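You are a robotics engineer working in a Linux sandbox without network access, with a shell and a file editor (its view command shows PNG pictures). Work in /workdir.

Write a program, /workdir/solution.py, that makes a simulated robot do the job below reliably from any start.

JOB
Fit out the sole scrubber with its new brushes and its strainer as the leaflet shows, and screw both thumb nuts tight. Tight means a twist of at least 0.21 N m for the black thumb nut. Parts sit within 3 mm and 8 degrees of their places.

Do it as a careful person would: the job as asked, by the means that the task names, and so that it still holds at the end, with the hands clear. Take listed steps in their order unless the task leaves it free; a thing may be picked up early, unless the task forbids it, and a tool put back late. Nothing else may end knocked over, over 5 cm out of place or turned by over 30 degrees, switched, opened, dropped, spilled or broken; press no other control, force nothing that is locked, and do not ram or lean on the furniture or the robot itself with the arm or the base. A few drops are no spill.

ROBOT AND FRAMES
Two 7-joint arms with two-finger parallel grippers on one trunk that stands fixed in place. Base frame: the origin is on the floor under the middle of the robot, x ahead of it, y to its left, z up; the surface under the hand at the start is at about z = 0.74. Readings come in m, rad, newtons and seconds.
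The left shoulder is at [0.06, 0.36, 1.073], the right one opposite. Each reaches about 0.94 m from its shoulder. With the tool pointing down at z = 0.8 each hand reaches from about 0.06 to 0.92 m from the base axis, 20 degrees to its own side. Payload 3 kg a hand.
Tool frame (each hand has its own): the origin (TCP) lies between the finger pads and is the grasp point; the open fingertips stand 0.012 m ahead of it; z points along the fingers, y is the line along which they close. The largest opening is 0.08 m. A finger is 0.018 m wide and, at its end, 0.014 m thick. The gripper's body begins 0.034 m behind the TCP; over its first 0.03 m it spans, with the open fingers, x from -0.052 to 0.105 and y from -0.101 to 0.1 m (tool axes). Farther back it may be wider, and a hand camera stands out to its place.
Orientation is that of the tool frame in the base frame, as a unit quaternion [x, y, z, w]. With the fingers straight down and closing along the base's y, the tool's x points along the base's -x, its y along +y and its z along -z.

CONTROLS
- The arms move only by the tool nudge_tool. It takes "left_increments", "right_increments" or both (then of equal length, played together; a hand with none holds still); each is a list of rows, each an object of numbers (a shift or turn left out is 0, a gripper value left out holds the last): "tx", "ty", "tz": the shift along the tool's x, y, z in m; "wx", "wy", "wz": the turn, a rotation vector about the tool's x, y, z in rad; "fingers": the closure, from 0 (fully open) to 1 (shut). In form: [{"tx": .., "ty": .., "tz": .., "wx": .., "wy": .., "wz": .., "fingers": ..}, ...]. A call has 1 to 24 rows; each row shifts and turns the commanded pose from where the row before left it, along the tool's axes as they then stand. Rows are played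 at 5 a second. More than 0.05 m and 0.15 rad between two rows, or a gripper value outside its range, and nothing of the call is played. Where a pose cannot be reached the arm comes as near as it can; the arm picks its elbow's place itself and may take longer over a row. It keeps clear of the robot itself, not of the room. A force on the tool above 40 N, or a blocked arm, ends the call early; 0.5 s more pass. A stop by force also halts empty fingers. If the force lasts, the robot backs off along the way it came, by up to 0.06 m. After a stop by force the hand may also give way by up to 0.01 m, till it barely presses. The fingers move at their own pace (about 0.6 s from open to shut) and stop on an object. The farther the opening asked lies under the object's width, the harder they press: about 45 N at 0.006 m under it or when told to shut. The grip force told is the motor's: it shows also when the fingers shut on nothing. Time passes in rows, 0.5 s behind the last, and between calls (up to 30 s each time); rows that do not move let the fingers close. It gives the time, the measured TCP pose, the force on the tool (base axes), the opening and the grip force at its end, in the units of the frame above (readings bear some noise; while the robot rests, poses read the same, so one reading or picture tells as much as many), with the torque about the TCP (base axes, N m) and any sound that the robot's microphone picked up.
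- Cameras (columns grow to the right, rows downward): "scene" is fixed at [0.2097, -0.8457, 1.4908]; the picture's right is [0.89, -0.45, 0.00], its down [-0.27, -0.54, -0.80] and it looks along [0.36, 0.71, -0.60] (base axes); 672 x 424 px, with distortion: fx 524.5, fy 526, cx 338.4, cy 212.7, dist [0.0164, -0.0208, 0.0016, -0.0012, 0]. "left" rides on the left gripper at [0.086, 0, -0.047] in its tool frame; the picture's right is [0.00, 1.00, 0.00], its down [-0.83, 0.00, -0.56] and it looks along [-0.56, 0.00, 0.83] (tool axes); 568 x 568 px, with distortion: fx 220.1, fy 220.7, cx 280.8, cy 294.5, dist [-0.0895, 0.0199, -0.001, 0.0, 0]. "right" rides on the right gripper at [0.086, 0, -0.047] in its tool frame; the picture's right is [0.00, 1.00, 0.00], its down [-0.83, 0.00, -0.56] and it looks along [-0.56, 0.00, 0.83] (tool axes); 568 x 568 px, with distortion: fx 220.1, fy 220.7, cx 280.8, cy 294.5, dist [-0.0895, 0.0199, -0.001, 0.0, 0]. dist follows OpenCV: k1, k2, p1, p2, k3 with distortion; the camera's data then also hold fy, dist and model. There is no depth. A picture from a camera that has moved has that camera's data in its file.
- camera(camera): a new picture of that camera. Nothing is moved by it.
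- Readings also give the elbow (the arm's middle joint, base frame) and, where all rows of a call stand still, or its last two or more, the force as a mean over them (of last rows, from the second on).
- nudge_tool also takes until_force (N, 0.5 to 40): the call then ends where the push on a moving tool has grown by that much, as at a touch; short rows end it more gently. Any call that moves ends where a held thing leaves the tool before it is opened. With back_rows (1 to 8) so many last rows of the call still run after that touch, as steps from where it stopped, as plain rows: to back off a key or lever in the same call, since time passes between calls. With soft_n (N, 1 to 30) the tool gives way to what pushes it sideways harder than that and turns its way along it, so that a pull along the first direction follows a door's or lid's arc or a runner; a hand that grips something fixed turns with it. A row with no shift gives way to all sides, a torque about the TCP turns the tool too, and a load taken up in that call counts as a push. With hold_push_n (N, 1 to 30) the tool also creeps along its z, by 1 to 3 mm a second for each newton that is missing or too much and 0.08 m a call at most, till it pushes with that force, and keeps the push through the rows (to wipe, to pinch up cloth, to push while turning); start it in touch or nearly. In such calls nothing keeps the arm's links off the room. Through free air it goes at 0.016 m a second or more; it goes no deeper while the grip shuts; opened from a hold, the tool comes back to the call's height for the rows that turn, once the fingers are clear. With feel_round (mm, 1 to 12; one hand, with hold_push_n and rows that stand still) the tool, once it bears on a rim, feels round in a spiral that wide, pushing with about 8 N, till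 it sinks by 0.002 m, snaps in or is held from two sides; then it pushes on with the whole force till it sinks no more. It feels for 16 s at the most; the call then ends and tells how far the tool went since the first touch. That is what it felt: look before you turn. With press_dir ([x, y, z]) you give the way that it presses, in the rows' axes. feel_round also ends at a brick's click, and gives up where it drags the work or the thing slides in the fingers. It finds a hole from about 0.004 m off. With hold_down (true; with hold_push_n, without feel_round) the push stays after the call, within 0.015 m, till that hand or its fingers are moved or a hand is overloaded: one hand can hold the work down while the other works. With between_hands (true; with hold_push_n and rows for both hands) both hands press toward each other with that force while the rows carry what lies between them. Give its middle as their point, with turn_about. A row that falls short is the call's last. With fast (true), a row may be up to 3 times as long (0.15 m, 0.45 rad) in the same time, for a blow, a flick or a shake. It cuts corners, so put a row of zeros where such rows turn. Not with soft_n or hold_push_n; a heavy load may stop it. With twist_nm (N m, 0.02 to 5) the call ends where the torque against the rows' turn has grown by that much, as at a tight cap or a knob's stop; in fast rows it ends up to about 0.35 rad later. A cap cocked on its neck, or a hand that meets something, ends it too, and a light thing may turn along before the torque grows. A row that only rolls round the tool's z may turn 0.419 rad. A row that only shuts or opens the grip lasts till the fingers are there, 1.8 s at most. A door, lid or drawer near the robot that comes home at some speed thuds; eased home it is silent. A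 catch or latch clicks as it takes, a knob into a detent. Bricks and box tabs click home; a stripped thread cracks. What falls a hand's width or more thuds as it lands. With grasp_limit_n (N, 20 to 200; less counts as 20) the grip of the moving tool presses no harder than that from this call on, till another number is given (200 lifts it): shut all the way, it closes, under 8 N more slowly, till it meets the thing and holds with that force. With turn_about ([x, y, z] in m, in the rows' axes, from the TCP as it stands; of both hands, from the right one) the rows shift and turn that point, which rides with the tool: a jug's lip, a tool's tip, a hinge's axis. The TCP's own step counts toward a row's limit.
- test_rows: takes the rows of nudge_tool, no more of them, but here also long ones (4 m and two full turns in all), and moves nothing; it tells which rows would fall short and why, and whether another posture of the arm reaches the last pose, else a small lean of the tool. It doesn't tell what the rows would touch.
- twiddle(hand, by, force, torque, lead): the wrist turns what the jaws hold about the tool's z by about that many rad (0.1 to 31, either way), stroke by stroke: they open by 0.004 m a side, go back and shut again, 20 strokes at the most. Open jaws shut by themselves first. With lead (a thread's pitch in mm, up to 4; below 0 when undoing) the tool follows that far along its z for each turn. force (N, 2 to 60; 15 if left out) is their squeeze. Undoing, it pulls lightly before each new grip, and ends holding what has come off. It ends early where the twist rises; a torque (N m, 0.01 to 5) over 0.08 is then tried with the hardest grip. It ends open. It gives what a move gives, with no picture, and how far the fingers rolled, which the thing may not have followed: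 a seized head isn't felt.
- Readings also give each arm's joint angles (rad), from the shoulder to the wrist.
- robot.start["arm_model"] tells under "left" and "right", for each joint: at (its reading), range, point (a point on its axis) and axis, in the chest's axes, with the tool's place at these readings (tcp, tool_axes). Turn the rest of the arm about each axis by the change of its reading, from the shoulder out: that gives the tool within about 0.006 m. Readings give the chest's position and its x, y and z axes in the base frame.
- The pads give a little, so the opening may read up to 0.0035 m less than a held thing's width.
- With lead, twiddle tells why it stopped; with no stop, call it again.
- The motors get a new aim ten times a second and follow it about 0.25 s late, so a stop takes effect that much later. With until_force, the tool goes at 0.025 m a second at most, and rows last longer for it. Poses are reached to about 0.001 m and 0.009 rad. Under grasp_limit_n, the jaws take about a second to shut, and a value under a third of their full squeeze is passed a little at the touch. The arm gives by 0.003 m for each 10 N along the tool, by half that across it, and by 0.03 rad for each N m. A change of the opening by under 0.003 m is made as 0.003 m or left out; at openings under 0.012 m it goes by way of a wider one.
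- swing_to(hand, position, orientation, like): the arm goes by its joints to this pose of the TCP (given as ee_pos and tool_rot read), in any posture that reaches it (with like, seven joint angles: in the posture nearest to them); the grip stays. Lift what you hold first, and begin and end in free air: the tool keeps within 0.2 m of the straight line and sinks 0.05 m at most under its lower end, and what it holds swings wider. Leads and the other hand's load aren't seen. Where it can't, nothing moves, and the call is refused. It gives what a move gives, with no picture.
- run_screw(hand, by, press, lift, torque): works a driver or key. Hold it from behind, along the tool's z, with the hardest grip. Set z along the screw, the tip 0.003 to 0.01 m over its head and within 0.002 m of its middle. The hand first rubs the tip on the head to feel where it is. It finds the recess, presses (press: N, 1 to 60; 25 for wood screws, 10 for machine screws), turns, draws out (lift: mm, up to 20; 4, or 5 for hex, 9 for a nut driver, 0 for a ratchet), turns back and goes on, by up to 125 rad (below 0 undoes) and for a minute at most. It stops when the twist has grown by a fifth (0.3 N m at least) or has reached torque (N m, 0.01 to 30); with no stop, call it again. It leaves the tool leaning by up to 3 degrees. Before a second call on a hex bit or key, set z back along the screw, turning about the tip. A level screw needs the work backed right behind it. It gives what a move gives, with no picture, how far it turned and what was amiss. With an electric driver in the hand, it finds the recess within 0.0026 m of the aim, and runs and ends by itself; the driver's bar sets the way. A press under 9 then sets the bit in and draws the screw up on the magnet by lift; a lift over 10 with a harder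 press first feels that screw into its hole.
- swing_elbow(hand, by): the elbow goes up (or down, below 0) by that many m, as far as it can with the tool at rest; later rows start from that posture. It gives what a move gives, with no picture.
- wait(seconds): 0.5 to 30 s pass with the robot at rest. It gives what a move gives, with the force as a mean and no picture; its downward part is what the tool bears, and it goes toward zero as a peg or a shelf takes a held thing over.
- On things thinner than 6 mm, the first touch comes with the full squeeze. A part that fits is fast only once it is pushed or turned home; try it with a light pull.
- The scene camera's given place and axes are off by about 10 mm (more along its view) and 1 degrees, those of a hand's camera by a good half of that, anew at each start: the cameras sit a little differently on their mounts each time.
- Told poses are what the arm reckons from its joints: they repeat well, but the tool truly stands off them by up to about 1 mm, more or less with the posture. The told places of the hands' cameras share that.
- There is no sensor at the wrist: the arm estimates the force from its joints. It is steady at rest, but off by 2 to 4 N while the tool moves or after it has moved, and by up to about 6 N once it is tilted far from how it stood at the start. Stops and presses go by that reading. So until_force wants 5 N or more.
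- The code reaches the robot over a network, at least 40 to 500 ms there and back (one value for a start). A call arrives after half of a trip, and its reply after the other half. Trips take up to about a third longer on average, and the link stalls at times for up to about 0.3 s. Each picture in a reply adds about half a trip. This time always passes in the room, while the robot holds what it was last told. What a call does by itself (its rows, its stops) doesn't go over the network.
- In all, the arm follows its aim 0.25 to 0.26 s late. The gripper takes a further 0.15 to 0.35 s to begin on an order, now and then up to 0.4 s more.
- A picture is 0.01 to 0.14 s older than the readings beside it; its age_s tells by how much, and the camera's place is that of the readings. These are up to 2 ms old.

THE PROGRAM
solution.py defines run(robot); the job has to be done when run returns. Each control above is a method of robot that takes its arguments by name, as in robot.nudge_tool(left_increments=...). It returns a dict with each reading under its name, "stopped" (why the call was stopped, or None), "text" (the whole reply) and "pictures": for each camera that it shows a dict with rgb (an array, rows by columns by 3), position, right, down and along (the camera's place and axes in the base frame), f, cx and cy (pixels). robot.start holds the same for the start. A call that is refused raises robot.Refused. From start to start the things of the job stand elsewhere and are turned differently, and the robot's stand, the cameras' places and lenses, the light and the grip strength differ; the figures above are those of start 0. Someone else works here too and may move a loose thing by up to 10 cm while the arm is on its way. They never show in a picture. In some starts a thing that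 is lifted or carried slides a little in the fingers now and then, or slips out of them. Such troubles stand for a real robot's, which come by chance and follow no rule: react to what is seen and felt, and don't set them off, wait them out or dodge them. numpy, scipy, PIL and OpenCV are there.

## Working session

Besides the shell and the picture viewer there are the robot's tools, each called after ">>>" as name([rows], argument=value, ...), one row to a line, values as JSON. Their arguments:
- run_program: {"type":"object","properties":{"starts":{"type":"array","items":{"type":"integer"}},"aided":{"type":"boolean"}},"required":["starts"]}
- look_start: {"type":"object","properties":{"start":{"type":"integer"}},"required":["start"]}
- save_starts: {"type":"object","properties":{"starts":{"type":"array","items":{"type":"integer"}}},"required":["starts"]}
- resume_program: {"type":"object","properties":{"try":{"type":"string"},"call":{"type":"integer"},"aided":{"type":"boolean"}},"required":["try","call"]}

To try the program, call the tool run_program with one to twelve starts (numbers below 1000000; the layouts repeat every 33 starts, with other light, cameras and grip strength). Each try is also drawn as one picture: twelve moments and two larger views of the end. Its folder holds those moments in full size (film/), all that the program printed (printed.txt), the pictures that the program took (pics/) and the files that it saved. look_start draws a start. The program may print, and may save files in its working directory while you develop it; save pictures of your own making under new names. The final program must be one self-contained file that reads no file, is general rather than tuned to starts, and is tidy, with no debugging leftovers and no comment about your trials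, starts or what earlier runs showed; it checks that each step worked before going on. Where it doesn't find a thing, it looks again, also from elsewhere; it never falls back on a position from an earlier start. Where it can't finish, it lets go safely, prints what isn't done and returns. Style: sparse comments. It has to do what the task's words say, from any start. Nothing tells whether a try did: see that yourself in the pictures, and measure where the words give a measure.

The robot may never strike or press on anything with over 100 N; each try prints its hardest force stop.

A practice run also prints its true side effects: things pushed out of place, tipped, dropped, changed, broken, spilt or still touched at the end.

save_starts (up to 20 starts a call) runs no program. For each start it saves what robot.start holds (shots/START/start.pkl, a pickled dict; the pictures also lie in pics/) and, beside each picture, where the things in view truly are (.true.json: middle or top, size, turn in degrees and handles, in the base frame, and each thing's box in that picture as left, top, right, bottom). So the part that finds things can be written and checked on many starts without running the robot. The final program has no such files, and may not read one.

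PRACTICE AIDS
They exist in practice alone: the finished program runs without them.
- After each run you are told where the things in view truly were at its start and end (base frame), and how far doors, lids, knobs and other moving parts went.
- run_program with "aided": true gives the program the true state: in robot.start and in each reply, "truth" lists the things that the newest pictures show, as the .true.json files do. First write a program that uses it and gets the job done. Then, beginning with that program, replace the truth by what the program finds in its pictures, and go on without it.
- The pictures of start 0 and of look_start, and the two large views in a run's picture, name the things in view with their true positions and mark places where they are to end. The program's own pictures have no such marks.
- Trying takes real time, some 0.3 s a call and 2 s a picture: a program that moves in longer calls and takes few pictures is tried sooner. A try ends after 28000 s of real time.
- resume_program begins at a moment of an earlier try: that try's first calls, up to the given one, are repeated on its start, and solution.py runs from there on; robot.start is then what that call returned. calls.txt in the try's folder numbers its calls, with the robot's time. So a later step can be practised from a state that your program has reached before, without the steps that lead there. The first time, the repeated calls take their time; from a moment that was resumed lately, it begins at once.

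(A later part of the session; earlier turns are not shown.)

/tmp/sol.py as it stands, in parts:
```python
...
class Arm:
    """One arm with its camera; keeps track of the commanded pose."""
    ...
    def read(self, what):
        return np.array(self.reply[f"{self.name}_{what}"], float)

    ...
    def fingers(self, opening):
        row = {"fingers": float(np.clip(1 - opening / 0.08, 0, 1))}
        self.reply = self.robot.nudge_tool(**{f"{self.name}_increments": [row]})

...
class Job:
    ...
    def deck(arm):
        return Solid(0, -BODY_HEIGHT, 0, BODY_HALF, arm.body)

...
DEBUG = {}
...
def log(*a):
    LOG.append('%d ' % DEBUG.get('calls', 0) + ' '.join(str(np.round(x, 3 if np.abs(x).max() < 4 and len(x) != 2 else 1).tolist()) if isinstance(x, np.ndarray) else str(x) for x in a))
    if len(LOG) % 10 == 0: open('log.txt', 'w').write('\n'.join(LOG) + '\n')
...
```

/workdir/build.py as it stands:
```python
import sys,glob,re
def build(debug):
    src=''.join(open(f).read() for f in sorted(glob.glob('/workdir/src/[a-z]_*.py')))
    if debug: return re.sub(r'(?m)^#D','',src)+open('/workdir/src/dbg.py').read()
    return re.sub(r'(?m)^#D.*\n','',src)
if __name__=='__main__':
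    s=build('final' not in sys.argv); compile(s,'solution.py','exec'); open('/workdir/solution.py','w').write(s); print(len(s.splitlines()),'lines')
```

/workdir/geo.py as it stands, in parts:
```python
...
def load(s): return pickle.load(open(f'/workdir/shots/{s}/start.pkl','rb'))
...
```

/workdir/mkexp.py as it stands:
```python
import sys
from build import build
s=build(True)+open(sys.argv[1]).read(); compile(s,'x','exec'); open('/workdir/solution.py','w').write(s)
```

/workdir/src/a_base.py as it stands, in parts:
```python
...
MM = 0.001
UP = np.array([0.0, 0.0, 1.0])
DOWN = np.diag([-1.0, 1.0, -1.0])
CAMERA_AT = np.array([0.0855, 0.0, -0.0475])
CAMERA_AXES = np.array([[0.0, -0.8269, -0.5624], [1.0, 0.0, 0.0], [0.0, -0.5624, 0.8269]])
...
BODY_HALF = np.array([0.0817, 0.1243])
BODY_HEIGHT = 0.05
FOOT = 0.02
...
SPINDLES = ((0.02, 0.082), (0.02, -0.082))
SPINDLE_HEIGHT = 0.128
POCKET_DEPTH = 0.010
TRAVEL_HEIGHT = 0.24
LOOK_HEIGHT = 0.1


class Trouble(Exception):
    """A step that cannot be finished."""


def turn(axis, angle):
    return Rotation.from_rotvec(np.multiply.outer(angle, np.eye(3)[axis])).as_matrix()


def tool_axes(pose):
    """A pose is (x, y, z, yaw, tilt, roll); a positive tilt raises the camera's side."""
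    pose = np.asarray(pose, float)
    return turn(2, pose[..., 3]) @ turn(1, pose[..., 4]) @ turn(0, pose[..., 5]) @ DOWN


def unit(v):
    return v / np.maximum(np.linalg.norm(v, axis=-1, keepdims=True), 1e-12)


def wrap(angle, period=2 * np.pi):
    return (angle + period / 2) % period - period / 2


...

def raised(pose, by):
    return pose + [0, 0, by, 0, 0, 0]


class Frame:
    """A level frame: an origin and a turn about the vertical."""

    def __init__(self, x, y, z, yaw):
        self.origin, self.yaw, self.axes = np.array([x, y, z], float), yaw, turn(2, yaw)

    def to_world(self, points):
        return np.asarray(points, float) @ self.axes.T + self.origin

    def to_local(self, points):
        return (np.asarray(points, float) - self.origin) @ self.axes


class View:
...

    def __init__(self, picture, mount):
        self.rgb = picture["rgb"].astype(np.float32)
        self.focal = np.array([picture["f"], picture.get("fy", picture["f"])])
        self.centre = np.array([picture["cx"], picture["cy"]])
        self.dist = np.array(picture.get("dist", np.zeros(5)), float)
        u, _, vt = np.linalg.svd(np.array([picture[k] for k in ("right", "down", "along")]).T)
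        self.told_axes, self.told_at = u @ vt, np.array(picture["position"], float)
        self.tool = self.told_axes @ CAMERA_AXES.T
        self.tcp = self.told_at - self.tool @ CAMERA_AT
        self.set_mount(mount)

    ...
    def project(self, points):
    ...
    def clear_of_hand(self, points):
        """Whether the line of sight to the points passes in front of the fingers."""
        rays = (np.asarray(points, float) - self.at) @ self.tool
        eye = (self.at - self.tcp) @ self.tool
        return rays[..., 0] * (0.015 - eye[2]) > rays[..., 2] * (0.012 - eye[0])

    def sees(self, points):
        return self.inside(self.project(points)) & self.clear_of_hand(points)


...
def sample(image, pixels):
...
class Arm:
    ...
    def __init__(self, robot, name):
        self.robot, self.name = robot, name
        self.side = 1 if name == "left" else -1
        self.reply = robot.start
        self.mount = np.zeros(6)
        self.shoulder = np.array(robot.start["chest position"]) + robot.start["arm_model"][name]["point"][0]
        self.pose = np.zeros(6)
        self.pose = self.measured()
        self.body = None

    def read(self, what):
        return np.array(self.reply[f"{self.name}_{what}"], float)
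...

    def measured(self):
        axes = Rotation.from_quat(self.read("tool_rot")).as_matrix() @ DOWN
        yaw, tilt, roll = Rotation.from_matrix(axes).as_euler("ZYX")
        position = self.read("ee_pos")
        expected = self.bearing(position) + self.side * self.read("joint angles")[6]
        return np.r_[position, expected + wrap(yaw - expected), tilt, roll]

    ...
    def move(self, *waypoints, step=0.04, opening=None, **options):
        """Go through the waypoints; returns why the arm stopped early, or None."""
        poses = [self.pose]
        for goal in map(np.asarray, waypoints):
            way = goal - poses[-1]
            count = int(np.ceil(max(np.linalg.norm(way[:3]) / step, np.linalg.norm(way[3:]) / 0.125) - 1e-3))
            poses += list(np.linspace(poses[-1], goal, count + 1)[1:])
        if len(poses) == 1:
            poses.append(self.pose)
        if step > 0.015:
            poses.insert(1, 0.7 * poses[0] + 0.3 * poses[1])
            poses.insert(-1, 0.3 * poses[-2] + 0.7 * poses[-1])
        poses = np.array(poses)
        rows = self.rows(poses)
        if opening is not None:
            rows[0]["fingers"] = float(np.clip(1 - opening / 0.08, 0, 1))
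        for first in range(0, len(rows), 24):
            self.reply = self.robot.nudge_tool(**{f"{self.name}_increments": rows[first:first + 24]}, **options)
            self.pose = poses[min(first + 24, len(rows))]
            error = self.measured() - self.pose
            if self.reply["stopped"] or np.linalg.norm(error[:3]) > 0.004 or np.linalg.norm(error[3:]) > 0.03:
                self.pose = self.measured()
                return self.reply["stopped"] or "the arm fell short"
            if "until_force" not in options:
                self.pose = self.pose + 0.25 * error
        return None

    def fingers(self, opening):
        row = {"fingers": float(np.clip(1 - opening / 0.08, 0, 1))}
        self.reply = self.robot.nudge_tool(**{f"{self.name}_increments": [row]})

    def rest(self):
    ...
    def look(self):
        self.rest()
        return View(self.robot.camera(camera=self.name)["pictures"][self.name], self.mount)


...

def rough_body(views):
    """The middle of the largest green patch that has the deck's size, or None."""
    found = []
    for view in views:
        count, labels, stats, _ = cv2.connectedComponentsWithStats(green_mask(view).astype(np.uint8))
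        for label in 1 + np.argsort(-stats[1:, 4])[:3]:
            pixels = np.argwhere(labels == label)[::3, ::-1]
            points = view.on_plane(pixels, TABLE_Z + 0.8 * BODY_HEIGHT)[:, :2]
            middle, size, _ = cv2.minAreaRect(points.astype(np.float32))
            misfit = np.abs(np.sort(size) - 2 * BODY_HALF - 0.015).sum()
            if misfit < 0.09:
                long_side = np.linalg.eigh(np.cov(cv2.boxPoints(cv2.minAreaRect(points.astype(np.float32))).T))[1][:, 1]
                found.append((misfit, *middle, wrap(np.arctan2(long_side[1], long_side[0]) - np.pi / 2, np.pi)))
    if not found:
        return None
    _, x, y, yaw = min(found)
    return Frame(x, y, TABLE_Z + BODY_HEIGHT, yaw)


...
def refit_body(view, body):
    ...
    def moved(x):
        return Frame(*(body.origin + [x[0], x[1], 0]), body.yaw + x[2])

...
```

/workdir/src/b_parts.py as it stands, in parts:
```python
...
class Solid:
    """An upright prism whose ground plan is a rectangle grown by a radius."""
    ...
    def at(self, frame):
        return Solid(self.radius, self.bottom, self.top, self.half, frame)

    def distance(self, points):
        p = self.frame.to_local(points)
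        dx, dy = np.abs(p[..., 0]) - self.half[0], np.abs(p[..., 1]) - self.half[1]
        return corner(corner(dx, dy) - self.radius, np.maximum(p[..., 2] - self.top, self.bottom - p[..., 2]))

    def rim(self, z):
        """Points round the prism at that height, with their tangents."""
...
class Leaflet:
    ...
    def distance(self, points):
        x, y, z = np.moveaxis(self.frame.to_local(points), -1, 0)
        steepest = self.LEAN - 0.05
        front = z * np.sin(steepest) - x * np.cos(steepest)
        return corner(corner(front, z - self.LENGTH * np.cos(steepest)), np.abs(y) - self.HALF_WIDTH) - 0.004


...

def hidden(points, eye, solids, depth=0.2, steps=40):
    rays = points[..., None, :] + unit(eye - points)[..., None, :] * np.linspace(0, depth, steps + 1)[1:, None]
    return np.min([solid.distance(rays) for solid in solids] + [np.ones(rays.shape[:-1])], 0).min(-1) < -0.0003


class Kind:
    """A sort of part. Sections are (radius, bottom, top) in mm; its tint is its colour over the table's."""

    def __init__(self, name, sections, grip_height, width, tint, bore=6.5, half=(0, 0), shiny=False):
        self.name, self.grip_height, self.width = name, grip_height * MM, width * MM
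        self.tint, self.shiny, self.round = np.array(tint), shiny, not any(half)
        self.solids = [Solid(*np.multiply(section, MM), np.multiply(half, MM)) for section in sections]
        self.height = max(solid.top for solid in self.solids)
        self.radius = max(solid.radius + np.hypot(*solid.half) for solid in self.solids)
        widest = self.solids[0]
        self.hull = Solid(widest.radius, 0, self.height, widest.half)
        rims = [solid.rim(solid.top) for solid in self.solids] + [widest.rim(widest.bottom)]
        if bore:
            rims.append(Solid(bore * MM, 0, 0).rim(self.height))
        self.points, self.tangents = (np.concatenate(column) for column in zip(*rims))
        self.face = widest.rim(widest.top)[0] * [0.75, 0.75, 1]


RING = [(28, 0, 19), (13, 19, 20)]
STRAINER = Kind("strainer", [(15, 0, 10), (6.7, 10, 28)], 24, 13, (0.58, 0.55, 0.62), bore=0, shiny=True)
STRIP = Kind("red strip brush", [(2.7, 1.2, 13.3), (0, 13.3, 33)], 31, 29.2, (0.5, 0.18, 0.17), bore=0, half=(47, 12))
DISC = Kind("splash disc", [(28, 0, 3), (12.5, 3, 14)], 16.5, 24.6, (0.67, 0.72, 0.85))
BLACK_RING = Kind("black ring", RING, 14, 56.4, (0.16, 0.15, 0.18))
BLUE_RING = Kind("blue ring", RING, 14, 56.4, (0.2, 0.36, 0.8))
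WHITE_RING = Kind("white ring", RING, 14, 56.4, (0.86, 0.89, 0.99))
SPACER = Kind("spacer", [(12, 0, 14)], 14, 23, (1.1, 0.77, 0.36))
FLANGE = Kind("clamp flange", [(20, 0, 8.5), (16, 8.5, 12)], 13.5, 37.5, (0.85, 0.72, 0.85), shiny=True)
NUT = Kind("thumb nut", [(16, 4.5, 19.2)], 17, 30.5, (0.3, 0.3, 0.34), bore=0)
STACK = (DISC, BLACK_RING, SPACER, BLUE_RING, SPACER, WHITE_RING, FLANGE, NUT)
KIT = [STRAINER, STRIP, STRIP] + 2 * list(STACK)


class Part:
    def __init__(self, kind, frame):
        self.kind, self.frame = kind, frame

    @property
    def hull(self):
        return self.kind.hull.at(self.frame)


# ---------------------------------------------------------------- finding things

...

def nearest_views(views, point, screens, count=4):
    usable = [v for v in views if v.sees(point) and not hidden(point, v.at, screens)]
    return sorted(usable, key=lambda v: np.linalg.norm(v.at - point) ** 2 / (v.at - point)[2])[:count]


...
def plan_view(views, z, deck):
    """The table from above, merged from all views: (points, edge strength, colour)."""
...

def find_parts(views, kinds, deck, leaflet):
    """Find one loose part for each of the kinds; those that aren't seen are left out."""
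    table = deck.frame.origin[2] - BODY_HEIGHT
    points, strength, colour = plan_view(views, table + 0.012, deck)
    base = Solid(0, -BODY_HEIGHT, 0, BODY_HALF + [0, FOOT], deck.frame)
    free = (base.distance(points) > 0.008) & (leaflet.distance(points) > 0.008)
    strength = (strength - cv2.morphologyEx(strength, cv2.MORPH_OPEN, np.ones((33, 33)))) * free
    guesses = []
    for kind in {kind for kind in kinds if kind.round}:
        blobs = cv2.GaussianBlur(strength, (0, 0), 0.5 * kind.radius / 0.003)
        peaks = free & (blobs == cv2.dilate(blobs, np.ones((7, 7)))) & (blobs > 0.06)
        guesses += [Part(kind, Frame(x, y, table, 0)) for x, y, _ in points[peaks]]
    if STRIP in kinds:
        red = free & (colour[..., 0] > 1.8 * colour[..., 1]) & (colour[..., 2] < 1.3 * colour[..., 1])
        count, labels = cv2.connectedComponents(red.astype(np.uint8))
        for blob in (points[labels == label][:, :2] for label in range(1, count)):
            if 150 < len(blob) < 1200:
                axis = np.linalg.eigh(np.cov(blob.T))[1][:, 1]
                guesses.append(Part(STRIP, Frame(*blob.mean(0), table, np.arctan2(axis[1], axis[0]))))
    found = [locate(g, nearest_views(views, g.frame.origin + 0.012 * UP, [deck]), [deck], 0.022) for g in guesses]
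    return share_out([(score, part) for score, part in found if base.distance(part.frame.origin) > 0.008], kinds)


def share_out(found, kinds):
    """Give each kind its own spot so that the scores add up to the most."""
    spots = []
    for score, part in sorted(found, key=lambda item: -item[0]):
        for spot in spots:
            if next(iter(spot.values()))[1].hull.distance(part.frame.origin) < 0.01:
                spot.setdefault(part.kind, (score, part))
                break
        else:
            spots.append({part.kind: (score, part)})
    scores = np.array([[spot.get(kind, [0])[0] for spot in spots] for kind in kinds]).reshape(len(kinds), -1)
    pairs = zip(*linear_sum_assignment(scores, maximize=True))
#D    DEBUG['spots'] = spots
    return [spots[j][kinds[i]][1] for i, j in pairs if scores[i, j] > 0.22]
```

>>> resume_program(try="011_start15", call=547, aided=true)

```text
start 15: the program ran to its end; ended at 1464 s after 39 calls; force stops 0; side effects: none; picture: runs/014_start15/film.png
truly, at the start (base frame, m): splash disc middle [0.624, 0.251, 0.747], turned 8.0 degrees; black brush ring middle [0.481, 0.2, 0.75], turned 29.0 degrees; orange spacer middle [0.746, 0.131, 0.747], turned 74.0 degrees; blue brush ring middle [0.884, 0.404, 0.75], turned 53.0 degrees; orange spacer middle [0.509, 0.113, 0.747], turned -77.0 degrees; white brush ring middle [0.512, 0.312, 0.75], turned 7.0 degrees; clamp flange middle [0.711, 0.348, 0.746], turned 134.0 degrees; red strip brush middle [0.889, 0.494, 0.757], turned 82.0 degrees; splash disc middle [0.497, -0.107, 0.747], turned 63.0 degrees; black brush ring middle [0.859, -0.216, 0.75], turned 21.0 degrees; orange spacer middle [0.759, 0.053, 0.747], turned 160.0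 degrees; blue brush ring middle [0.491, -0.273, 0.75], turned 54.0 degrees; orange spacer middle [0.616, -0.154, 0.747], turned -63.0 degrees; white brush ring middle [0.744, -0.198, 0.75], turned 104.0 degrees; clamp flange middle [0.663, -0.283, 0.746], turned 3.0 degrees; red strip brush middle [0.779, -0.068, 0.757], turned -63.0 degrees
truly, at the end (base frame, m): splash disc middle [0.635, 0.132, 0.797], turned 66.0 degrees; black brush ring middle [0.635, 0.132, 0.814], turned 40.0 degrees; orange spacer middle [0.635, -0.032, 0.865], turned -121.0 degrees; blue brush ring middle [0.635, 0.132, 0.848], turned 55.0 degrees; white brush ring middle [0.635, 0.132, 0.882], turned 8.0 degrees; clamp flange middle [0.635, 0.132, 0.898], turned 135.0 degrees; red strip brush middle [0.635, 0.075, 0.796], turned 90.0 degrees; splash disc middle [0.636, -0.032, 0.797], turned 75.0 degrees; black brush ring middle [0.636, -0.032, 0.814], turned 23.0 degrees; blue brush ring middle [0.636, -0.032, 0.848], turned 77.0 degrees; orange spacer middle [0.636, -0.032, 0.831], turned -101.0 degrees; white brush ring middle [0.635, -0.032, 0.882], turned 126.0 degrees; clamp flange middle [0.635, -0.032, 0.898], turned 25.0 degrees; red strip brush middle [0.634, 0.025, 0.796], turned -90.0 degrees; drain strainer middle [0.556, 0.05, 0.794], turned -65.0 degrees; black thumb nut middle [0.635, 0.132, 0.914], turned 3.0 degrees
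t angles: [0.009, -0.644, -0.574, 2.674, -0.379, 1.065, -0.281]
right_elbow: [-0.0741, -0.4059, 1.3671]
chest position: [-0.0001, 0.0, 1.0732]
chest axes: [[1.0, 0.0, 0.0], [0.0, 1.0, 0.0], [0.0, 0.0, 1.0]]
fingers rolled: 4.538
strokes: 4
stopped: the twist at the wrist rose to the torque asked for
[] -1.0
[-0.27 -0.03 -0.02]
free [-0.15  0.19 -0.03]
grip [ 0.11  0.11 -0.29] 26.5 []
0 -0.094 -0.41 0.0301 [] []
1 -0.127 0.33 0.0301 [] []
2 -0.157 0.18 0.0301 [] []
3 -0.199 0.35 0.0304 [] []
4 -0.234 0.33 0.0307 [] []
5 -0.276 0.15 0.031 [] []
6 -0.309 0.33 0.0312 [] []
7 -0.349 0.14 0.0313 [] []
8 -0.389 0.19 0.0313 [] []
9 -0.429 0.03 0.0313 [] []
10 -0.466 -0.06 0.0313 [] []
11 -0.508 0.08 0.0313 [] []
12 -0.55 -0.34 0.031 [] []
13 -0.583 -0.34 0.0309 [] []
open [-0.21  0.17 -0.16] []
```

```bash
cd /workdir && cat > /tmp/e.py <<'EOF'
def run(robot):
    a=Arm(robot,'left')
    a.reply=robot.nudge_tool(left_increments=[dict(wz=-0.3)]*4)
    for held in (0,1):
        out=[]
        for lim in (0.05,0.1,0.2,0.3,0.4,0.5,0.7,1.0):
            if held: a.fingers(0)
            q=a.read('joint angles')[6]
            a.reply=robot.nudge_tool(left_increments=[dict(wz=0.05)]*10,twist_nm=lim); d=q-a.read('joint angles')[6]
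            out.append((lim,bool(a.reply['stopped']),round(d,2),float(a.read('wrist_torque')[2])))
            a.fingers(0.045); a.reply=robot.nudge_tool(left_increments=[dict(wz=-d/2)]*2)
        print(held,out)
    for tq in (0.3,0.45,0.7,1.2):
        a.reply=robot.twiddle(hand='left',by=3,force=30,torque=tq,lead=1.25); print(tq,a.reply['text'].split('chest axes')[1].splitlines()[1:])
EOF
python mkexp.py /tmp/e.py
```

```text
(no output)
```

>>> resume_program(try="011_start15", call=547)

```text
start 15: the program ran to its end; ended at 1600 s after 61 calls; force stops 0; side effects: none; picture: runs/015_start15/film.png
truly, at the start (base frame, m): splash disc middle [0.624, 0.251, 0.747], turned 8.0 degrees; black brush ring middle [0.481, 0.2, 0.75], turned 29.0 degrees; orange spacer middle [0.746, 0.131, 0.747], turned 74.0 degrees; blue brush ring middle [0.884, 0.404, 0.75], turned 53.0 degrees; orange spacer middle [0.509, 0.113, 0.747], turned -77.0 degrees; white brush ring middle [0.512, 0.312, 0.75], turned 7.0 degrees; clamp flange middle [0.711, 0.348, 0.746], turned 134.0 degrees; red strip brush middle [0.889, 0.494, 0.757], turned 82.0 degrees; splash disc middle [0.497, -0.107, 0.747], turned 63.0 degrees; black brush ring middle [0.859, -0.216, 0.75], turned 21.0 degrees; orange spacer middle [0.759, 0.053, 0.747], turned 160.0 degrees; blue brush ring middle [0.491, -0.273, 0.75], turned 54.0 degrees; orange spacer middle [0.616, -0.154, 0.747], turned -63.0 degrees; white brush ring middle [0.744, -0.198, 0.75], turned 104.0 degrees; clamp flange middle [0.663, -0.283, 0.746], turned 3.0 degrees; red strip brush middle [0.779, -0.068, 0.757], turned -63.0 degrees
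truly, at the end (base frame, m): splash disc middle [0.635, 0.132, 0.797], turned 66.0 degrees; black brush ring middle [0.635, 0.132, 0.814], turned 40.0 degrees; orange spacer middle [0.635, -0.032, 0.865], turned -121.0 degrees; blue brush ring middle [0.635, 0.132, 0.848], turned 55.0 degrees; white brush ring middle [0.635, 0.132, 0.882], turned 8.0 degrees; clamp flange middle [0.635, 0.132, 0.898], turned 135.0 degrees; red strip brush middle [0.635, 0.075, 0.796], turned 90.0 degrees; splash disc middle [0.636, -0.032, 0.797], turned 75.0 degrees; black brush ring middle [0.636, -0.032, 0.814], turned 23.0 degrees; blue brush ring middle [0.636, -0.032, 0.848], turned 77.0 degrees; orange spacer middle [0.636, -0.032, 0.831], turned -101.0 degrees; white brush ring middle [0.635, -0.032, 0.882], turned 126.0 degrees; clamp flange middle [0.635, -0.032, 0.898], turned 25.0 degrees; red strip brush middle [0.634, 0.025, 0.796], turned -90.0 degrees; drain strainer middle [0.556, 0.05, 0.794], turned -65.0 degrees; black thumb nut middle [0.635, 0.132, 0.914], turned 4.0 degrees
0 [(0.05, True, np.float64(0.03), 0.08), (0.1, False, np.float64(0.48), 0.02), (0.2, False, np.float64(0.47), -0.01), (0.3, False, np.float64(0.47), -0.1), (0.4, False, np.float64(0.48), -0.04), (0.5, False, np.float64(0.47), -0.12), (0.7, False, np.float64(0.47), -0.04), (1.0, False, np.float64(0.47), -0.24)]
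1 [(0.05, True, np.float64(0.07), -0.35), (0.1, True, np.float64(0.07), -0.38), (0.2, True, np.float64(0.07), -0.39), (0.3, True, np.float64(0.07), -0.31), (0.4, True, np.float64(0.07), 0.13), (0.5, True, np.float64(0.07), 0.02), (0.7, False, np.float64(0.46), -0.01), (1.0, False, np.float64(0.46), -0.03)]
0.3 ['fingers rolled: 1.466', 'strokes: 3', 'stopped: the twist at the wrist rose to the torque asked for']
0.45 ['fingers rolled: 1.798', 'strokes: 4', 'stopped: the twist at the wrist rose to the torque asked for']
0.7 ['fingers rolled: 3.002', 'strokes: 3']
1.2 ['fingers rolled: 3.002', 'strokes: 3']
```

```bash
cd /workdir && cp -r src src_v2 && python - <<'EOF'
p='src/a_base.py'; s=open(p).read()
def rep(a,b):
    global s
    assert s.count(a)==1,(s.count(a),a)
    s=s.replace(a,b)
rep('''DOWN = np.diag([-1.0, 1.0, -1.0])
''','''UPRIGHT = np.eye(3)
DOWN = np.diag([-1.0, 1.0, -1.0])
''')
rep('''SPINDLE_HEIGHT = 0.128
POCKET_DEPTH = 0.010
TRAVEL_HEIGHT = 0.24
LOOK_HEIGHT = 0.1


class Trouble(Exception):
    """A step that cannot be finished."""
''','''SPINDLE_HEIGHT = 0.128
SHAFT_HEIGHT = 0.114
POCKET_DEPTH = 0.0105

TRAVEL_HEIGHT = 0.24
LOOK_HEIGHT = 0.1
OPEN = 0.08
FELL_SHORT = "the arm fell short"


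class Mishap(Exception):
    """A try at a step that went wrong; the step can be tried again."""


class Trouble(Exception):
    """A step that cannot be finished."""
''')
rep('''    """A level frame: an origin and a turn about the vertical."""

    def __init__(self, x, y, z, yaw):
        self.origin, self.yaw, self.axes = np.array([x, y, z], float), yaw, turn(2, yaw)
''','''    """An origin and a turn about the vertical; the lie tells how a fallen thing is tipped."""

    def __init__(self, x, y, z, yaw, lie=UPRIGHT):
        self.origin, self.yaw, self.lie = np.array([x, y, z], float), yaw, lie
        self.axes = turn(2, yaw) @ lie

    def moved(self, shift, swing=0.0):
        return Frame(*(self.origin + shift), self.yaw + swing, self.lie)
''')
rep('''    def __init__(self, picture, mount):
        self.rgb = picture["rgb"].astype(np.float32)
''','''    def __init__(self, picture, mount, hand_open=True):
        self.rgb, self.hand_open = picture["rgb"].astype(np.float32), hand_open
''')
rep('''        """Whether the line of sight to the points passes in front of the fingers."""
        rays = (np.asarray(points, float) - self.at) @ self.tool
        eye = (self.at - self.tcp) @ self.tool
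        return rays[..., 0] * (0.015 - eye[2]) > rays[..., 2] * (0.012 - eye[0])
''','''        """Whether the line of sight to the points passes in front of the fingers or between them."""
        rays = (np.asarray(points, float) - self.at) @ self.tool
        eye = (self.at - self.tcp) @ self.tool
        crossing = eye + rays * (0.012 - eye[0]) / np.minimum(rays[..., :1], -1e-6)
        between = self.hand_open & (np.abs(crossing[..., 1]) < 0.028) & (crossing[..., 2] > -0.022)
        return between | (crossing[..., 2] > 0.015)
''')
rep('''        self.pose = np.zeros(6)
        self.pose = self.measured()
        self.body = None
''','''        self.pose = self.measured()
        self.home, self.home_joints = self.pose, self.read("joint angles")
        self.body = None
''')
rep('''    def measured(self):
''','''    @property
    def holding(self):
        return self.gap > 0.006 and self.read("grasp_force") > 6

    def measured(self):
''')
rep('''rows[0]["fingers"] = float(np.clip(1 - opening / 0.08, 0, 1))''','''rows[0]["fingers"] = closure(opening)''')
rep('''or "the arm fell short"''','''or FELL_SHORT''')
rep('''    def fingers(self, opening):
        row = {"fingers": float(np.clip(1 - opening / 0.08, 0, 1))}
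        self.reply = self.robot.nudge_tool(**{f"{self.name}_increments": [row]})
''','''    def settle(self, pose):
        """Go to a pose nearby and take out what the joints' friction leaves over."""
        for _ in range(5):
            stopped = self.move(pose, step=0.01)
            error = self.measured() - pose
            if stopped or np.linalg.norm(error * [1, 1, 0, 0.04, 0, 0]) < 0.00055:
                break
            self.pose = pose + 0.7 * error

    def swing_home(self):
        """Take up the first posture again; the elbow wanders over many moves."""
        orientation = Rotation.from_matrix(tool_axes(self.home)).as_quat()
        try:
            self.reply = self.robot.swing_to(hand=self.name, position=self.home[:3].tolist(),
                                             orientation=orientation.tolist(), like=self.home_joints.tolist())
        except self.robot.Refused:
#D            log('  swing refused')
            return
        self.pose = self.measured()

    def fingers(self, opening):
        self.reply = self.robot.nudge_tool(**{f"{self.name}_increments": [{"fingers": closure(opening)}]})
''')
rep('''["pictures"][self.name], self.mount)
''','''["pictures"][self.name], self.mount, self.gap > OPEN - 0.004)
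''')
rep('''def raised(pose, by):
    return pose + [0, 0, by, 0, 0, 0]
''','''def raised(pose, by):
    return pose + [0, 0, by, 0, 0, 0]


def closure(opening):
    return float(np.clip(1 - opening / OPEN, 0, 1))
''')
rep('''            middle, size, _ = cv2.minAreaRect(points.astype(np.float32))
            misfit = np.abs(np.sort(size) - 2 * BODY_HALF - 0.015).sum()
            if misfit < 0.09:
                long_side = np.linalg.eigh(np.cov(cv2.boxPoints(cv2.minAreaRect(points.astype(np.float32))).T))[1][:, 1]
                found.append((misfit, *middle, wrap(np.arctan2(long_side[1], long_side[0]) - np.pi / 2, np.pi)))
''','''            box = cv2.minAreaRect(points.astype(np.float32))
            misfit = np.abs(np.sort(box[1]) - 2 * BODY_HALF - 0.015).sum()
            if misfit < 0.09:
                found.append((misfit, *box[0], wrap(long_axis(cv2.boxPoints(box)) - np.pi / 2, np.pi)))
''')
rep('''def rough_body(views):''','''def long_axis(points):
    x, y = np.linalg.eigh(np.cov(points.T))[1][:, 1]
    return np.arctan2(y, x)


def rough_body(views):''')
rep('''        return Frame(*(body.origin + [x[0], x[1], 0]), body.yaw + x[2])''','''        return body.moved([x[0], x[1], 0], x[2])''')
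open(p,'w').write(s)

p='src/b_parts.py'; s=open(p).read()
a=s.index("class Kind:"); b=s.index("def nearest_views(")
s=s[:a]+'''class Kind:
    """A sort of part, measured in mm from the middle of its underside.

    Sections are (radius, bottom, top), the widest first. The tint is its colour over the table's.
    The leans are the angles in degrees at which it can come to rest after a fall.
    """

    def __init__(self, name, sections, grip_height, width, tint, leans, bore=6.5, half=(0, 0), shiny=False):
        self.name, self.grip_height, self.width = name, grip_height * MM, width * MM
        self.tint, self.shiny, self.round = np.array(tint), shiny, not any(half)
        self.falls = [turn(int(self.round), np.radians(lean)) for lean in leans]
        self.reversible = 180 not in leans
        self.solids = [Solid(*np.multiply(section, MM), np.multiply(half, MM)) for section in sections]
        self.height = max(solid.top for solid in self.solids)
        widest = self.solids[0]
        self.radius = widest.radius + np.hypot(*widest.half)
        self.hull = Solid(widest.radius, 0, self.height, widest.half)
        self.waist = (widest.bottom + widest.top) / 2 if self.round else self.height / 2
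        rims = [widest.rim(widest.bottom), widest.rim(widest.top)]
        rims += [solid.rim(solid.top if solid.top > widest.top else solid.bottom) for solid in self.solids[1:]]
        ends = (0,) if name == "thumb nut" else (0, self.height)
        rims += [Solid(bore * MM, 0, 0).rim(z) for z in ends if bore]
        self.points, self.tangents = (np.concatenate(column) for column in zip(*rims))
        self.face = widest.rim(widest.top)[0] * [0.75, 0.75, 1]

    def flanks(self, eye):
        """Points on the lines where a round part's wall turns away from the eye."""
        side = unit(np.cross(UP, eye))
        return np.array([sign * solid.radius * side + z * UP for solid in self.solids for sign in (-1, 1)
                         for z in np.arange(solid.bottom + MM, solid.top, 0.002)])


RING = [(28, 0, 19), (13, 19, 20)]
STRAINER = Kind("strainer", [(15, 0, 10), (6.7, 10, 28)], 24, 13, (0.58, 0.55, 0.62), (90, 115, 180),
                bore=0, shiny=True)
STRIP = Kind("red strip brush", [(2.7, 1.2, 13.3), (0, 13.3, 33)], 31, 29.2, (0.5, 0.18, 0.17), (-97, 97, 180),
             bore=0, half=(47, 12))
DISC = Kind("splash disc", [(28, 0, 3), (12.5, 3, 14)], 16.5, 24.6, (0.67, 0.72, 0.85), (180,))
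BLACK_RING = Kind("black ring", RING, 14, 56, (0.16, 0.15, 0.18), (90,))
BLUE_RING = Kind("blue ring", RING, 14, 56, (0.2, 0.36, 0.8), (90,))
WHITE_RING = Kind("white ring", RING, 14, 56, (0.86, 0.89, 0.99), (90,))
SPACER = Kind("spacer", [(12, 0, 14)], 14, 23, (1.1, 0.77, 0.36), (90,))
FLANGE = Kind("clamp flange", [(20, 0, 8.5), (16, 8.5, 12)], 13.5, 38.2, (0.85, 0.72, 0.85), (90, 180), shiny=True)
NUT = Kind("thumb nut", [(16, 4.5, 19.2), (9.5, 0, 4.5)], 17, 30.7, (0.3, 0.3, 0.34), (90, 180), bore=4.5)
STACK = (DISC, BLACK_RING, SPACER, BLUE_RING, SPACER, WHITE_RING, FLANGE, NUT)


class Part:
    def __init__(self, kind, frame):
        self.kind, self.frame = kind, frame
        self.hull = kind.hull.at(frame)
        self.middle = frame.to_world(kind.height / 2 * UP)
        self.upright = frame.lie is UPRIGHT
        self.on_side = abs(frame.lie[2, 2]) < 0.7
        self.width = kind.width if self.upright else np.ptp(kind.points @ frame.lie[1])


def resting(kind, spot, yaw=0.0, lie=UPRIGHT):
    """The part as it rests with its middle over the spot."""
    x, y, _ = spot - turn(2, yaw) @ lie @ UP * kind.height / 2
    lowest = 0.0 if lie is UPRIGHT else (kind.points @ lie[2]).min()
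    return Part(kind, Frame(x, y, spot[2] - lowest, yaw, lie))


# ---------------------------------------------------------------- finding things

def grid(reach, step):
    steps = np.arange(-reach, reach + step / 2, step)
    return np.array([(x, y, 0) for x, y in product(steps, steps)])


def edge_votes(view, field, points, tangents, shifts):
    """How well the picture's edges run along the given ones, for each shift and point."""
    along = unit(view.project(points + MM * tangents) - view.project(points))
    wanted = np.c_[along[:, 1] ** 2 - along[:, 0] ** 2, -2 * along[:, 0] * along[:, 1]]
    return (sample(field, view.project(points + shifts[:, None]))[..., :2] * wanted).sum(-1)


def edge_match(part, view, shifts, screens):
    """The mean vote for each shift. A strip's bristles are all edges, so only its red silhouette counts."""
    kind, frame, eye = part.kind, part.frame, part.frame.to_local(view.at)
    points, tangents = kind.points, kind.tangents
    if kind.round and part.on_side:
        flanks = kind.flanks(eye)
        points, tangents = np.r_[points, flanks], np.r_[tangents, np.broadcast_to(UP, flanks.shape)]
    shown = ~hidden(points, eye, kind.solids, 0.03, 12)
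    if kind is STRIP:
        shown &= ~hidden(points, eye, kind.solids, -0.03, 12)
    points, tangents = frame.to_world(points[shown]), tangents[shown] @ frame.axes.T
    shown = view.sees(points) & ~hidden(points, view.at, screens)
    if shown.mean() < 0.5:
        return None
    field = view.red_edges if kind is STRIP else view.edges
    return edge_votes(view, field, points[shown], tangents[shown], shifts).mean(-1)


def search(part, views, screens, reach, step, swing=0.0):
    """The best match of the part's edges near where it is thought to be: (score, part)."""
    best, shifts = (0.0, part), grid(reach, step)
    turns = 0 if part.kind.round and not part.on_side else int(np.ceil(swing * part.kind.radius / step / 1.5))
    for angle in np.linspace(-swing, swing, 2 * turns + 1) * (turns > 0):
        arm = part.middle - part.frame.origin
        turned = Part(part.kind, part.frame.moved(arm - turn(2, angle) @ arm, angle))
        scores = [s for s in (edge_match(turned, view, shifts, screens) for view in views) if s is not None]
        if scores and np.mean(scores, 0).max() > best[0]:
            scores = np.mean(scores, 0)
            best = scores.max(), Part(part.kind, turned.frame.moved(shifts[scores.argmax()]))
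    return best


def colour_match(part, views):
    kind = part.kind
    face = part.frame.to_world(kind.face)
    around = part.middle + Solid(kind.radius + 0.014, 0, 0).rim(-kind.height / 2)[0]
    tints = [np.median(sample(v.rgb, v.project(face)), 0) / (np.median(sample(v.rgb, v.project(around)), 0) + 1)
             for v in views]
    off = np.log((np.median(tints, 0) + 0.1) / (kind.tint + 0.1))
    bright, hue = (0.9, 0.45) if kind.shiny else (0.5, 0.3)
    return np.exp(-0.5 * (off.mean() / bright) ** 2 - 0.5 * ((off - off.mean()) ** 2).sum() / hue ** 2)


def locate(part, views, screens, reach, swing=0.15):
    """Fit the part to the views, from coarse to fine: (score, part)."""
    lever = part.kind.radius
    for level in ((reach, 0.002, swing), (0.003, 0.0007, 0.0025 / lever), (0.0008, 0.0002, 0.0006 / lever)):
        score, part = search(part, views, screens, *level)
        if score < 0.1:
            return 0.0, part
    return score * colour_match(part, views), part


def locate_fallen(kind, spot, yaw, views, screens, reach):
    """Fit the part in each of the ways it can lie after a fall."""
    swing = np.pi if kind.round else 0.15
    return [locate(resting(kind, spot, yaw, lie), views, screens, reach, swing) for lie in kind.falls]


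'''+s[b:]
a=s.index("def find_parts("); b=s.index("def share_out(")
s=s[:a]+'''def likely_spots(views, kinds, deck, leaflet):
    """Where something of each kind's size lies on the table: (kind, spot, yaw)."""
    table = deck.frame.origin[2] - BODY_HEIGHT
    points, strength, colour = plan_view(views, table + 0.012, deck)
    free = (deck.distance(points) > 0.008) & (leaflet.distance(points) > 0.008)
    points[..., 2] = table
    free &= foot(deck.frame).distance(points) > 0.008
    strength = (strength - cv2.morphologyEx(strength, cv2.MORPH_OPEN, np.ones((33, 33)))) * free
    for kind in dict.fromkeys(kind for kind in kinds if kind.round):
        blobs = cv2.GaussianBlur(strength, (0, 0), 0.5 * kind.radius / 0.003)
        peaks = free & (blobs == cv2.dilate(blobs, np.ones((7, 7)))) & (blobs > 0.06)
        yield from ((kind, spot, 0.0) for spot in points[peaks])
    if STRIP in kinds:
        red = free & (colour[..., 0] > 1.8 * colour[..., 1]) & (colour[..., 2] < 1.3 * colour[..., 1])
        count, labels = cv2.connectedComponents(red.astype(np.uint8))
        for blob in (points[labels == label] for label in range(1, count)):
            if 150 < len(blob) < 1200:
                yield STRIP, blob.mean(0), long_axis(blob[:, :2])


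def find_parts(views, kinds, upset, deck, leaflet):
    """Find one loose part for each of the kinds that is seen; the upset kinds may lie any way up."""
    spots = [(kind, spot, yaw, nearest_views(views, spot + 0.012 * UP, [deck]))
             for kind, spot, yaw in likely_spots(views, kinds, deck, leaflet)]
    found = [locate(resting(kind, spot, yaw), near, [deck], 0.022) for kind, spot, yaw, near in spots]
    found = [(score, part) for score, part in found if foot(deck.frame).distance(part.frame.origin) > 0.005]
    others = [part for part in share_out(found, kinds) if part.kind not in upset]
    for kind, spot, yaw, near in spots:
        if kind in upset and all(part.hull.distance(spot) > 0.005 for part in others):
            found += locate_fallen(kind, spot, yaw, near, [deck], 0.016)
    return share_out(found, kinds)


'''+s[b:]
rep("hull.distance(part.frame.origin) < 0.01:","hull.distance(part.middle) < 0.008:")
rep('''def hidden(''','''def foot(body):
    return Solid(0, -BODY_HEIGHT, 0.008 - BODY_HEIGHT, BODY_HALF + [0, FOOT], body)


def hidden(''')
rep("#D    DEBUG['spots'] = spots\n","#D    DEBUG['spots'] = spots; DEBUG['found'] = found\n")
open(p,'w').write(s)
EOF
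cat t4.py sim.py t10.py; python - <<'EOF'
import pickle
L=pickle.load(open('/workdir/lay.pkl','rb')); print(type(L), L[0] if isinstance(L,(list,dict)) else None)
EOF
```

```text
from dev import *
import time
for s in map(int,sys.argv[1:]):
    D=data(f'runs/008_start{s}'); t0=time.time()
    V=[v for n in('left','right') for v in D[n]['survey']]
    body=S.Frame(*D['right']['body']); deck=S.Solid(0,-0.05,0,S.BODY_HALF,body)
    L=S.find_leaflet(V,body); t1=time.time()
    P=S.find_parts(V,S.KIT,deck,L)
    print(s,'leaf',L.frame.origin-body.origin,round(L.frame.yaw,3),'n',len(P),'t %.1f %.1f'%(t1-t0,time.time()-t1),end=' ')
    worst=0;wy=0
    for t in truth(s):
        d,p=min(((np.linalg.norm(p.frame.origin[:2]-t['centre'][:2]),p) for p in P if p.kind is NM[t['name']]),key=lambda x:x[0])
        worst=max(worst,d)
        if p.kind is S.STRIP: wy=max(wy,abs(S.wrap(p.frame.yaw-np.radians(t['yaw']-90),np.pi)))
        if d>0.004: print('BAD',t['name'],t['centre'],d)
    print('strips',[np.round(min((p.frame.to_local(t['centre']) for p in P if p.kind is S.STRIP),key=np.linalg.norm)[:2]*1000,1) for t in truth(s) if 'strip' in t['name']],end=' ')
    print('worst %.1f mm %.3f'%(worst*1000,wy))
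    used=[];rest=[];marg=[]
    for sp in S.DEBUG['spots']:
        u=[(sc,p) for sc,p in sp.values() if p in P]
        if u:
            used.append((round(u[0][0],2),u[0][1].kind.name)); o=max([(sc,p.kind.name) for sc,p in sp.values() if p not in P]+[(0,'')]); marg.append((round(u[0][0]-o[0],2),u[0][1].kind.name,o[1]))
        else: sc,p=next(iter(sp.values())); rest.append((round(sc,2),p.kind.name,*np.round(p.frame.origin[:2],2)))
    f=lambda l:'; '.join(' '.join(map(str,x)) for x in l)
    print('   low',f(sorted(used)[:3]),'| margin',f(sorted(marg)[:2]),'| false',f(sorted(rest)[::-1][:2]))
# dry-run the planner on surveyed layouts
from dev import *
import types,time
def mkjob(s,loose,leaf,bodies):
    J=S.Job(types.SimpleNamespace(start=pickle.load(open(f'shots/{s%33}/start.pkl','rb'))))
    for a,b in zip(J.arms,bodies): a.body=b
    J.loose=loose; J.leaflet=leaf; return J
def dry(J,s,verbose=False):
    out=[];t0=time.time();tmax=0
    for places in S.steps():
        n=0
        while places:
            t=time.time(); p=J.choose(places); tmax=max(tmax,time.time()-t); n+=1
            if p is None or n>6:
                q=[q for q in J.loose if q.kind is places[0].kind]; out.append('FAIL %s %s'%(places[0].kind.name,[x.frame.origin[:2] for x in q]))
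                if q: J.loose.remove(q[0])
                J.fitted.append(places.pop()); continue
            st=not isinstance(p.place,S.Place)
            if verbose or st or p.cost>(18 if p.part.kind is S.STRIP else 12): out.append('%s%s %s c%.0f y%.0f t%.0f r%.0f'%('STAGE '*st,p.part.kind.name,p.arm.name[0],p.cost,*np.degrees(p.pick[3:6]))+(' %s %s'%(p.pick[:3],p.put) if verbose else ''))
            if st: p.part.frame=p.place.frame
            else: places.remove(p.place); J.loose.remove(p.part); J.fitted.append(p.place)
    print(s,'t%.0f/%.0f'%(time.time()-t0,tmax),('\n  ' if verbose else '; ').join(out))
if __name__=='__main__':
  for s in map(int,sys.argv[1:]):
    D=data(f'runs/008_start{s}'); V=[v for n in('left','right') for v in D[n]['survey']]
    B=[S.Frame(*D[n]['body']) for n in('left','right')]; L=S.find_leaflet(V,B[1])
    dry(mkjob(s,S.find_parts(V,S.KIT,S.Solid(0,-0.05,0,S.BODY_HALF,B[1]),L),L,B),s,s==3)
from t9 import *
from itertools import product
ST=float(sys.argv[1])
cases=[(6,.823,-.158),(7,.893,.23),(9,.924,-.41),(10,.827,-.029),(12,.918,-.228),(16,.914,.305),(19,.753,-.001),(20,.847,.032),(20,.817,-.108),(21,.807,.02),(21,.809,.132),(21,.904,-.287),(24,.815,.073),(28,.913,.35),(31,.834,-.029),(32,.75,.222)]
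for s,x,y in cases:
    arms,body,parts,fix=setup(s)
    p=min(parts,key=lambda p:np.hypot(*(p.frame.origin[:2]-[x,y])))
    obs=fix+[q.hull for q in parts if q is not p]; names=['leaf','deck','foot','spL','spR']+[q.kind.name for q in parts if q is not p]+['table']
    k=p.kind
    yaws=np.radians(np.arange(-230,231,5)) if k.round else S.wrap(p.frame.yaw,np.pi)+np.pi*np.arange(-1,2)
    G=np.array(list(product([0] if k.round else np.linspace(-.04,.04,17),yaws,np.radians(np.arange(-30,51,2.5)))))
    P=np.c_[p.frame.origin[0]+G[:,0]*np.cos(G[:,1]),p.frame.origin[1]+G[:,0]*np.sin(G[:,1]),0.74+k.grip_height+0.012*(np.cos(G[:,2])-1)+0.009*abs(np.sin(G[:,2])),G[:,1:],0*G[:,0]]
    o=''
    for a in arms:
        r=a.side*(P[:,3]-a.bearing(P)); Q=P[(S.stretch(a,P)<ST)&(r>-3.45)&(r<1.9)]
        if not len(Q): continue
        R=S.clearances(a,Q,k.width+0.01,obs); i=R.min(1).argmax(); j=np.argsort(R[i])[:2]
        o+=' | %s yaw %.0f tilt %.0f span %.3f %s %.0f %s %.0f'%(a.name,*np.degrees(Q[i,3:5]),S.stretch(a,Q[i]),names[j[0]],R[i,j[0]]*1000,names[j[1]],R[i,j[1]]*1000)
    print(s,k.name,body.to_local(p.frame.origin)[:2],o)
<class 'dict'> (array([0.665, 0.   , 0.79 ]), (np.float64(0.8920000000000001), np.float64(-0.019999999999999882), np.float64(0.74), np.float64(-0.05000000000000001)))
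```

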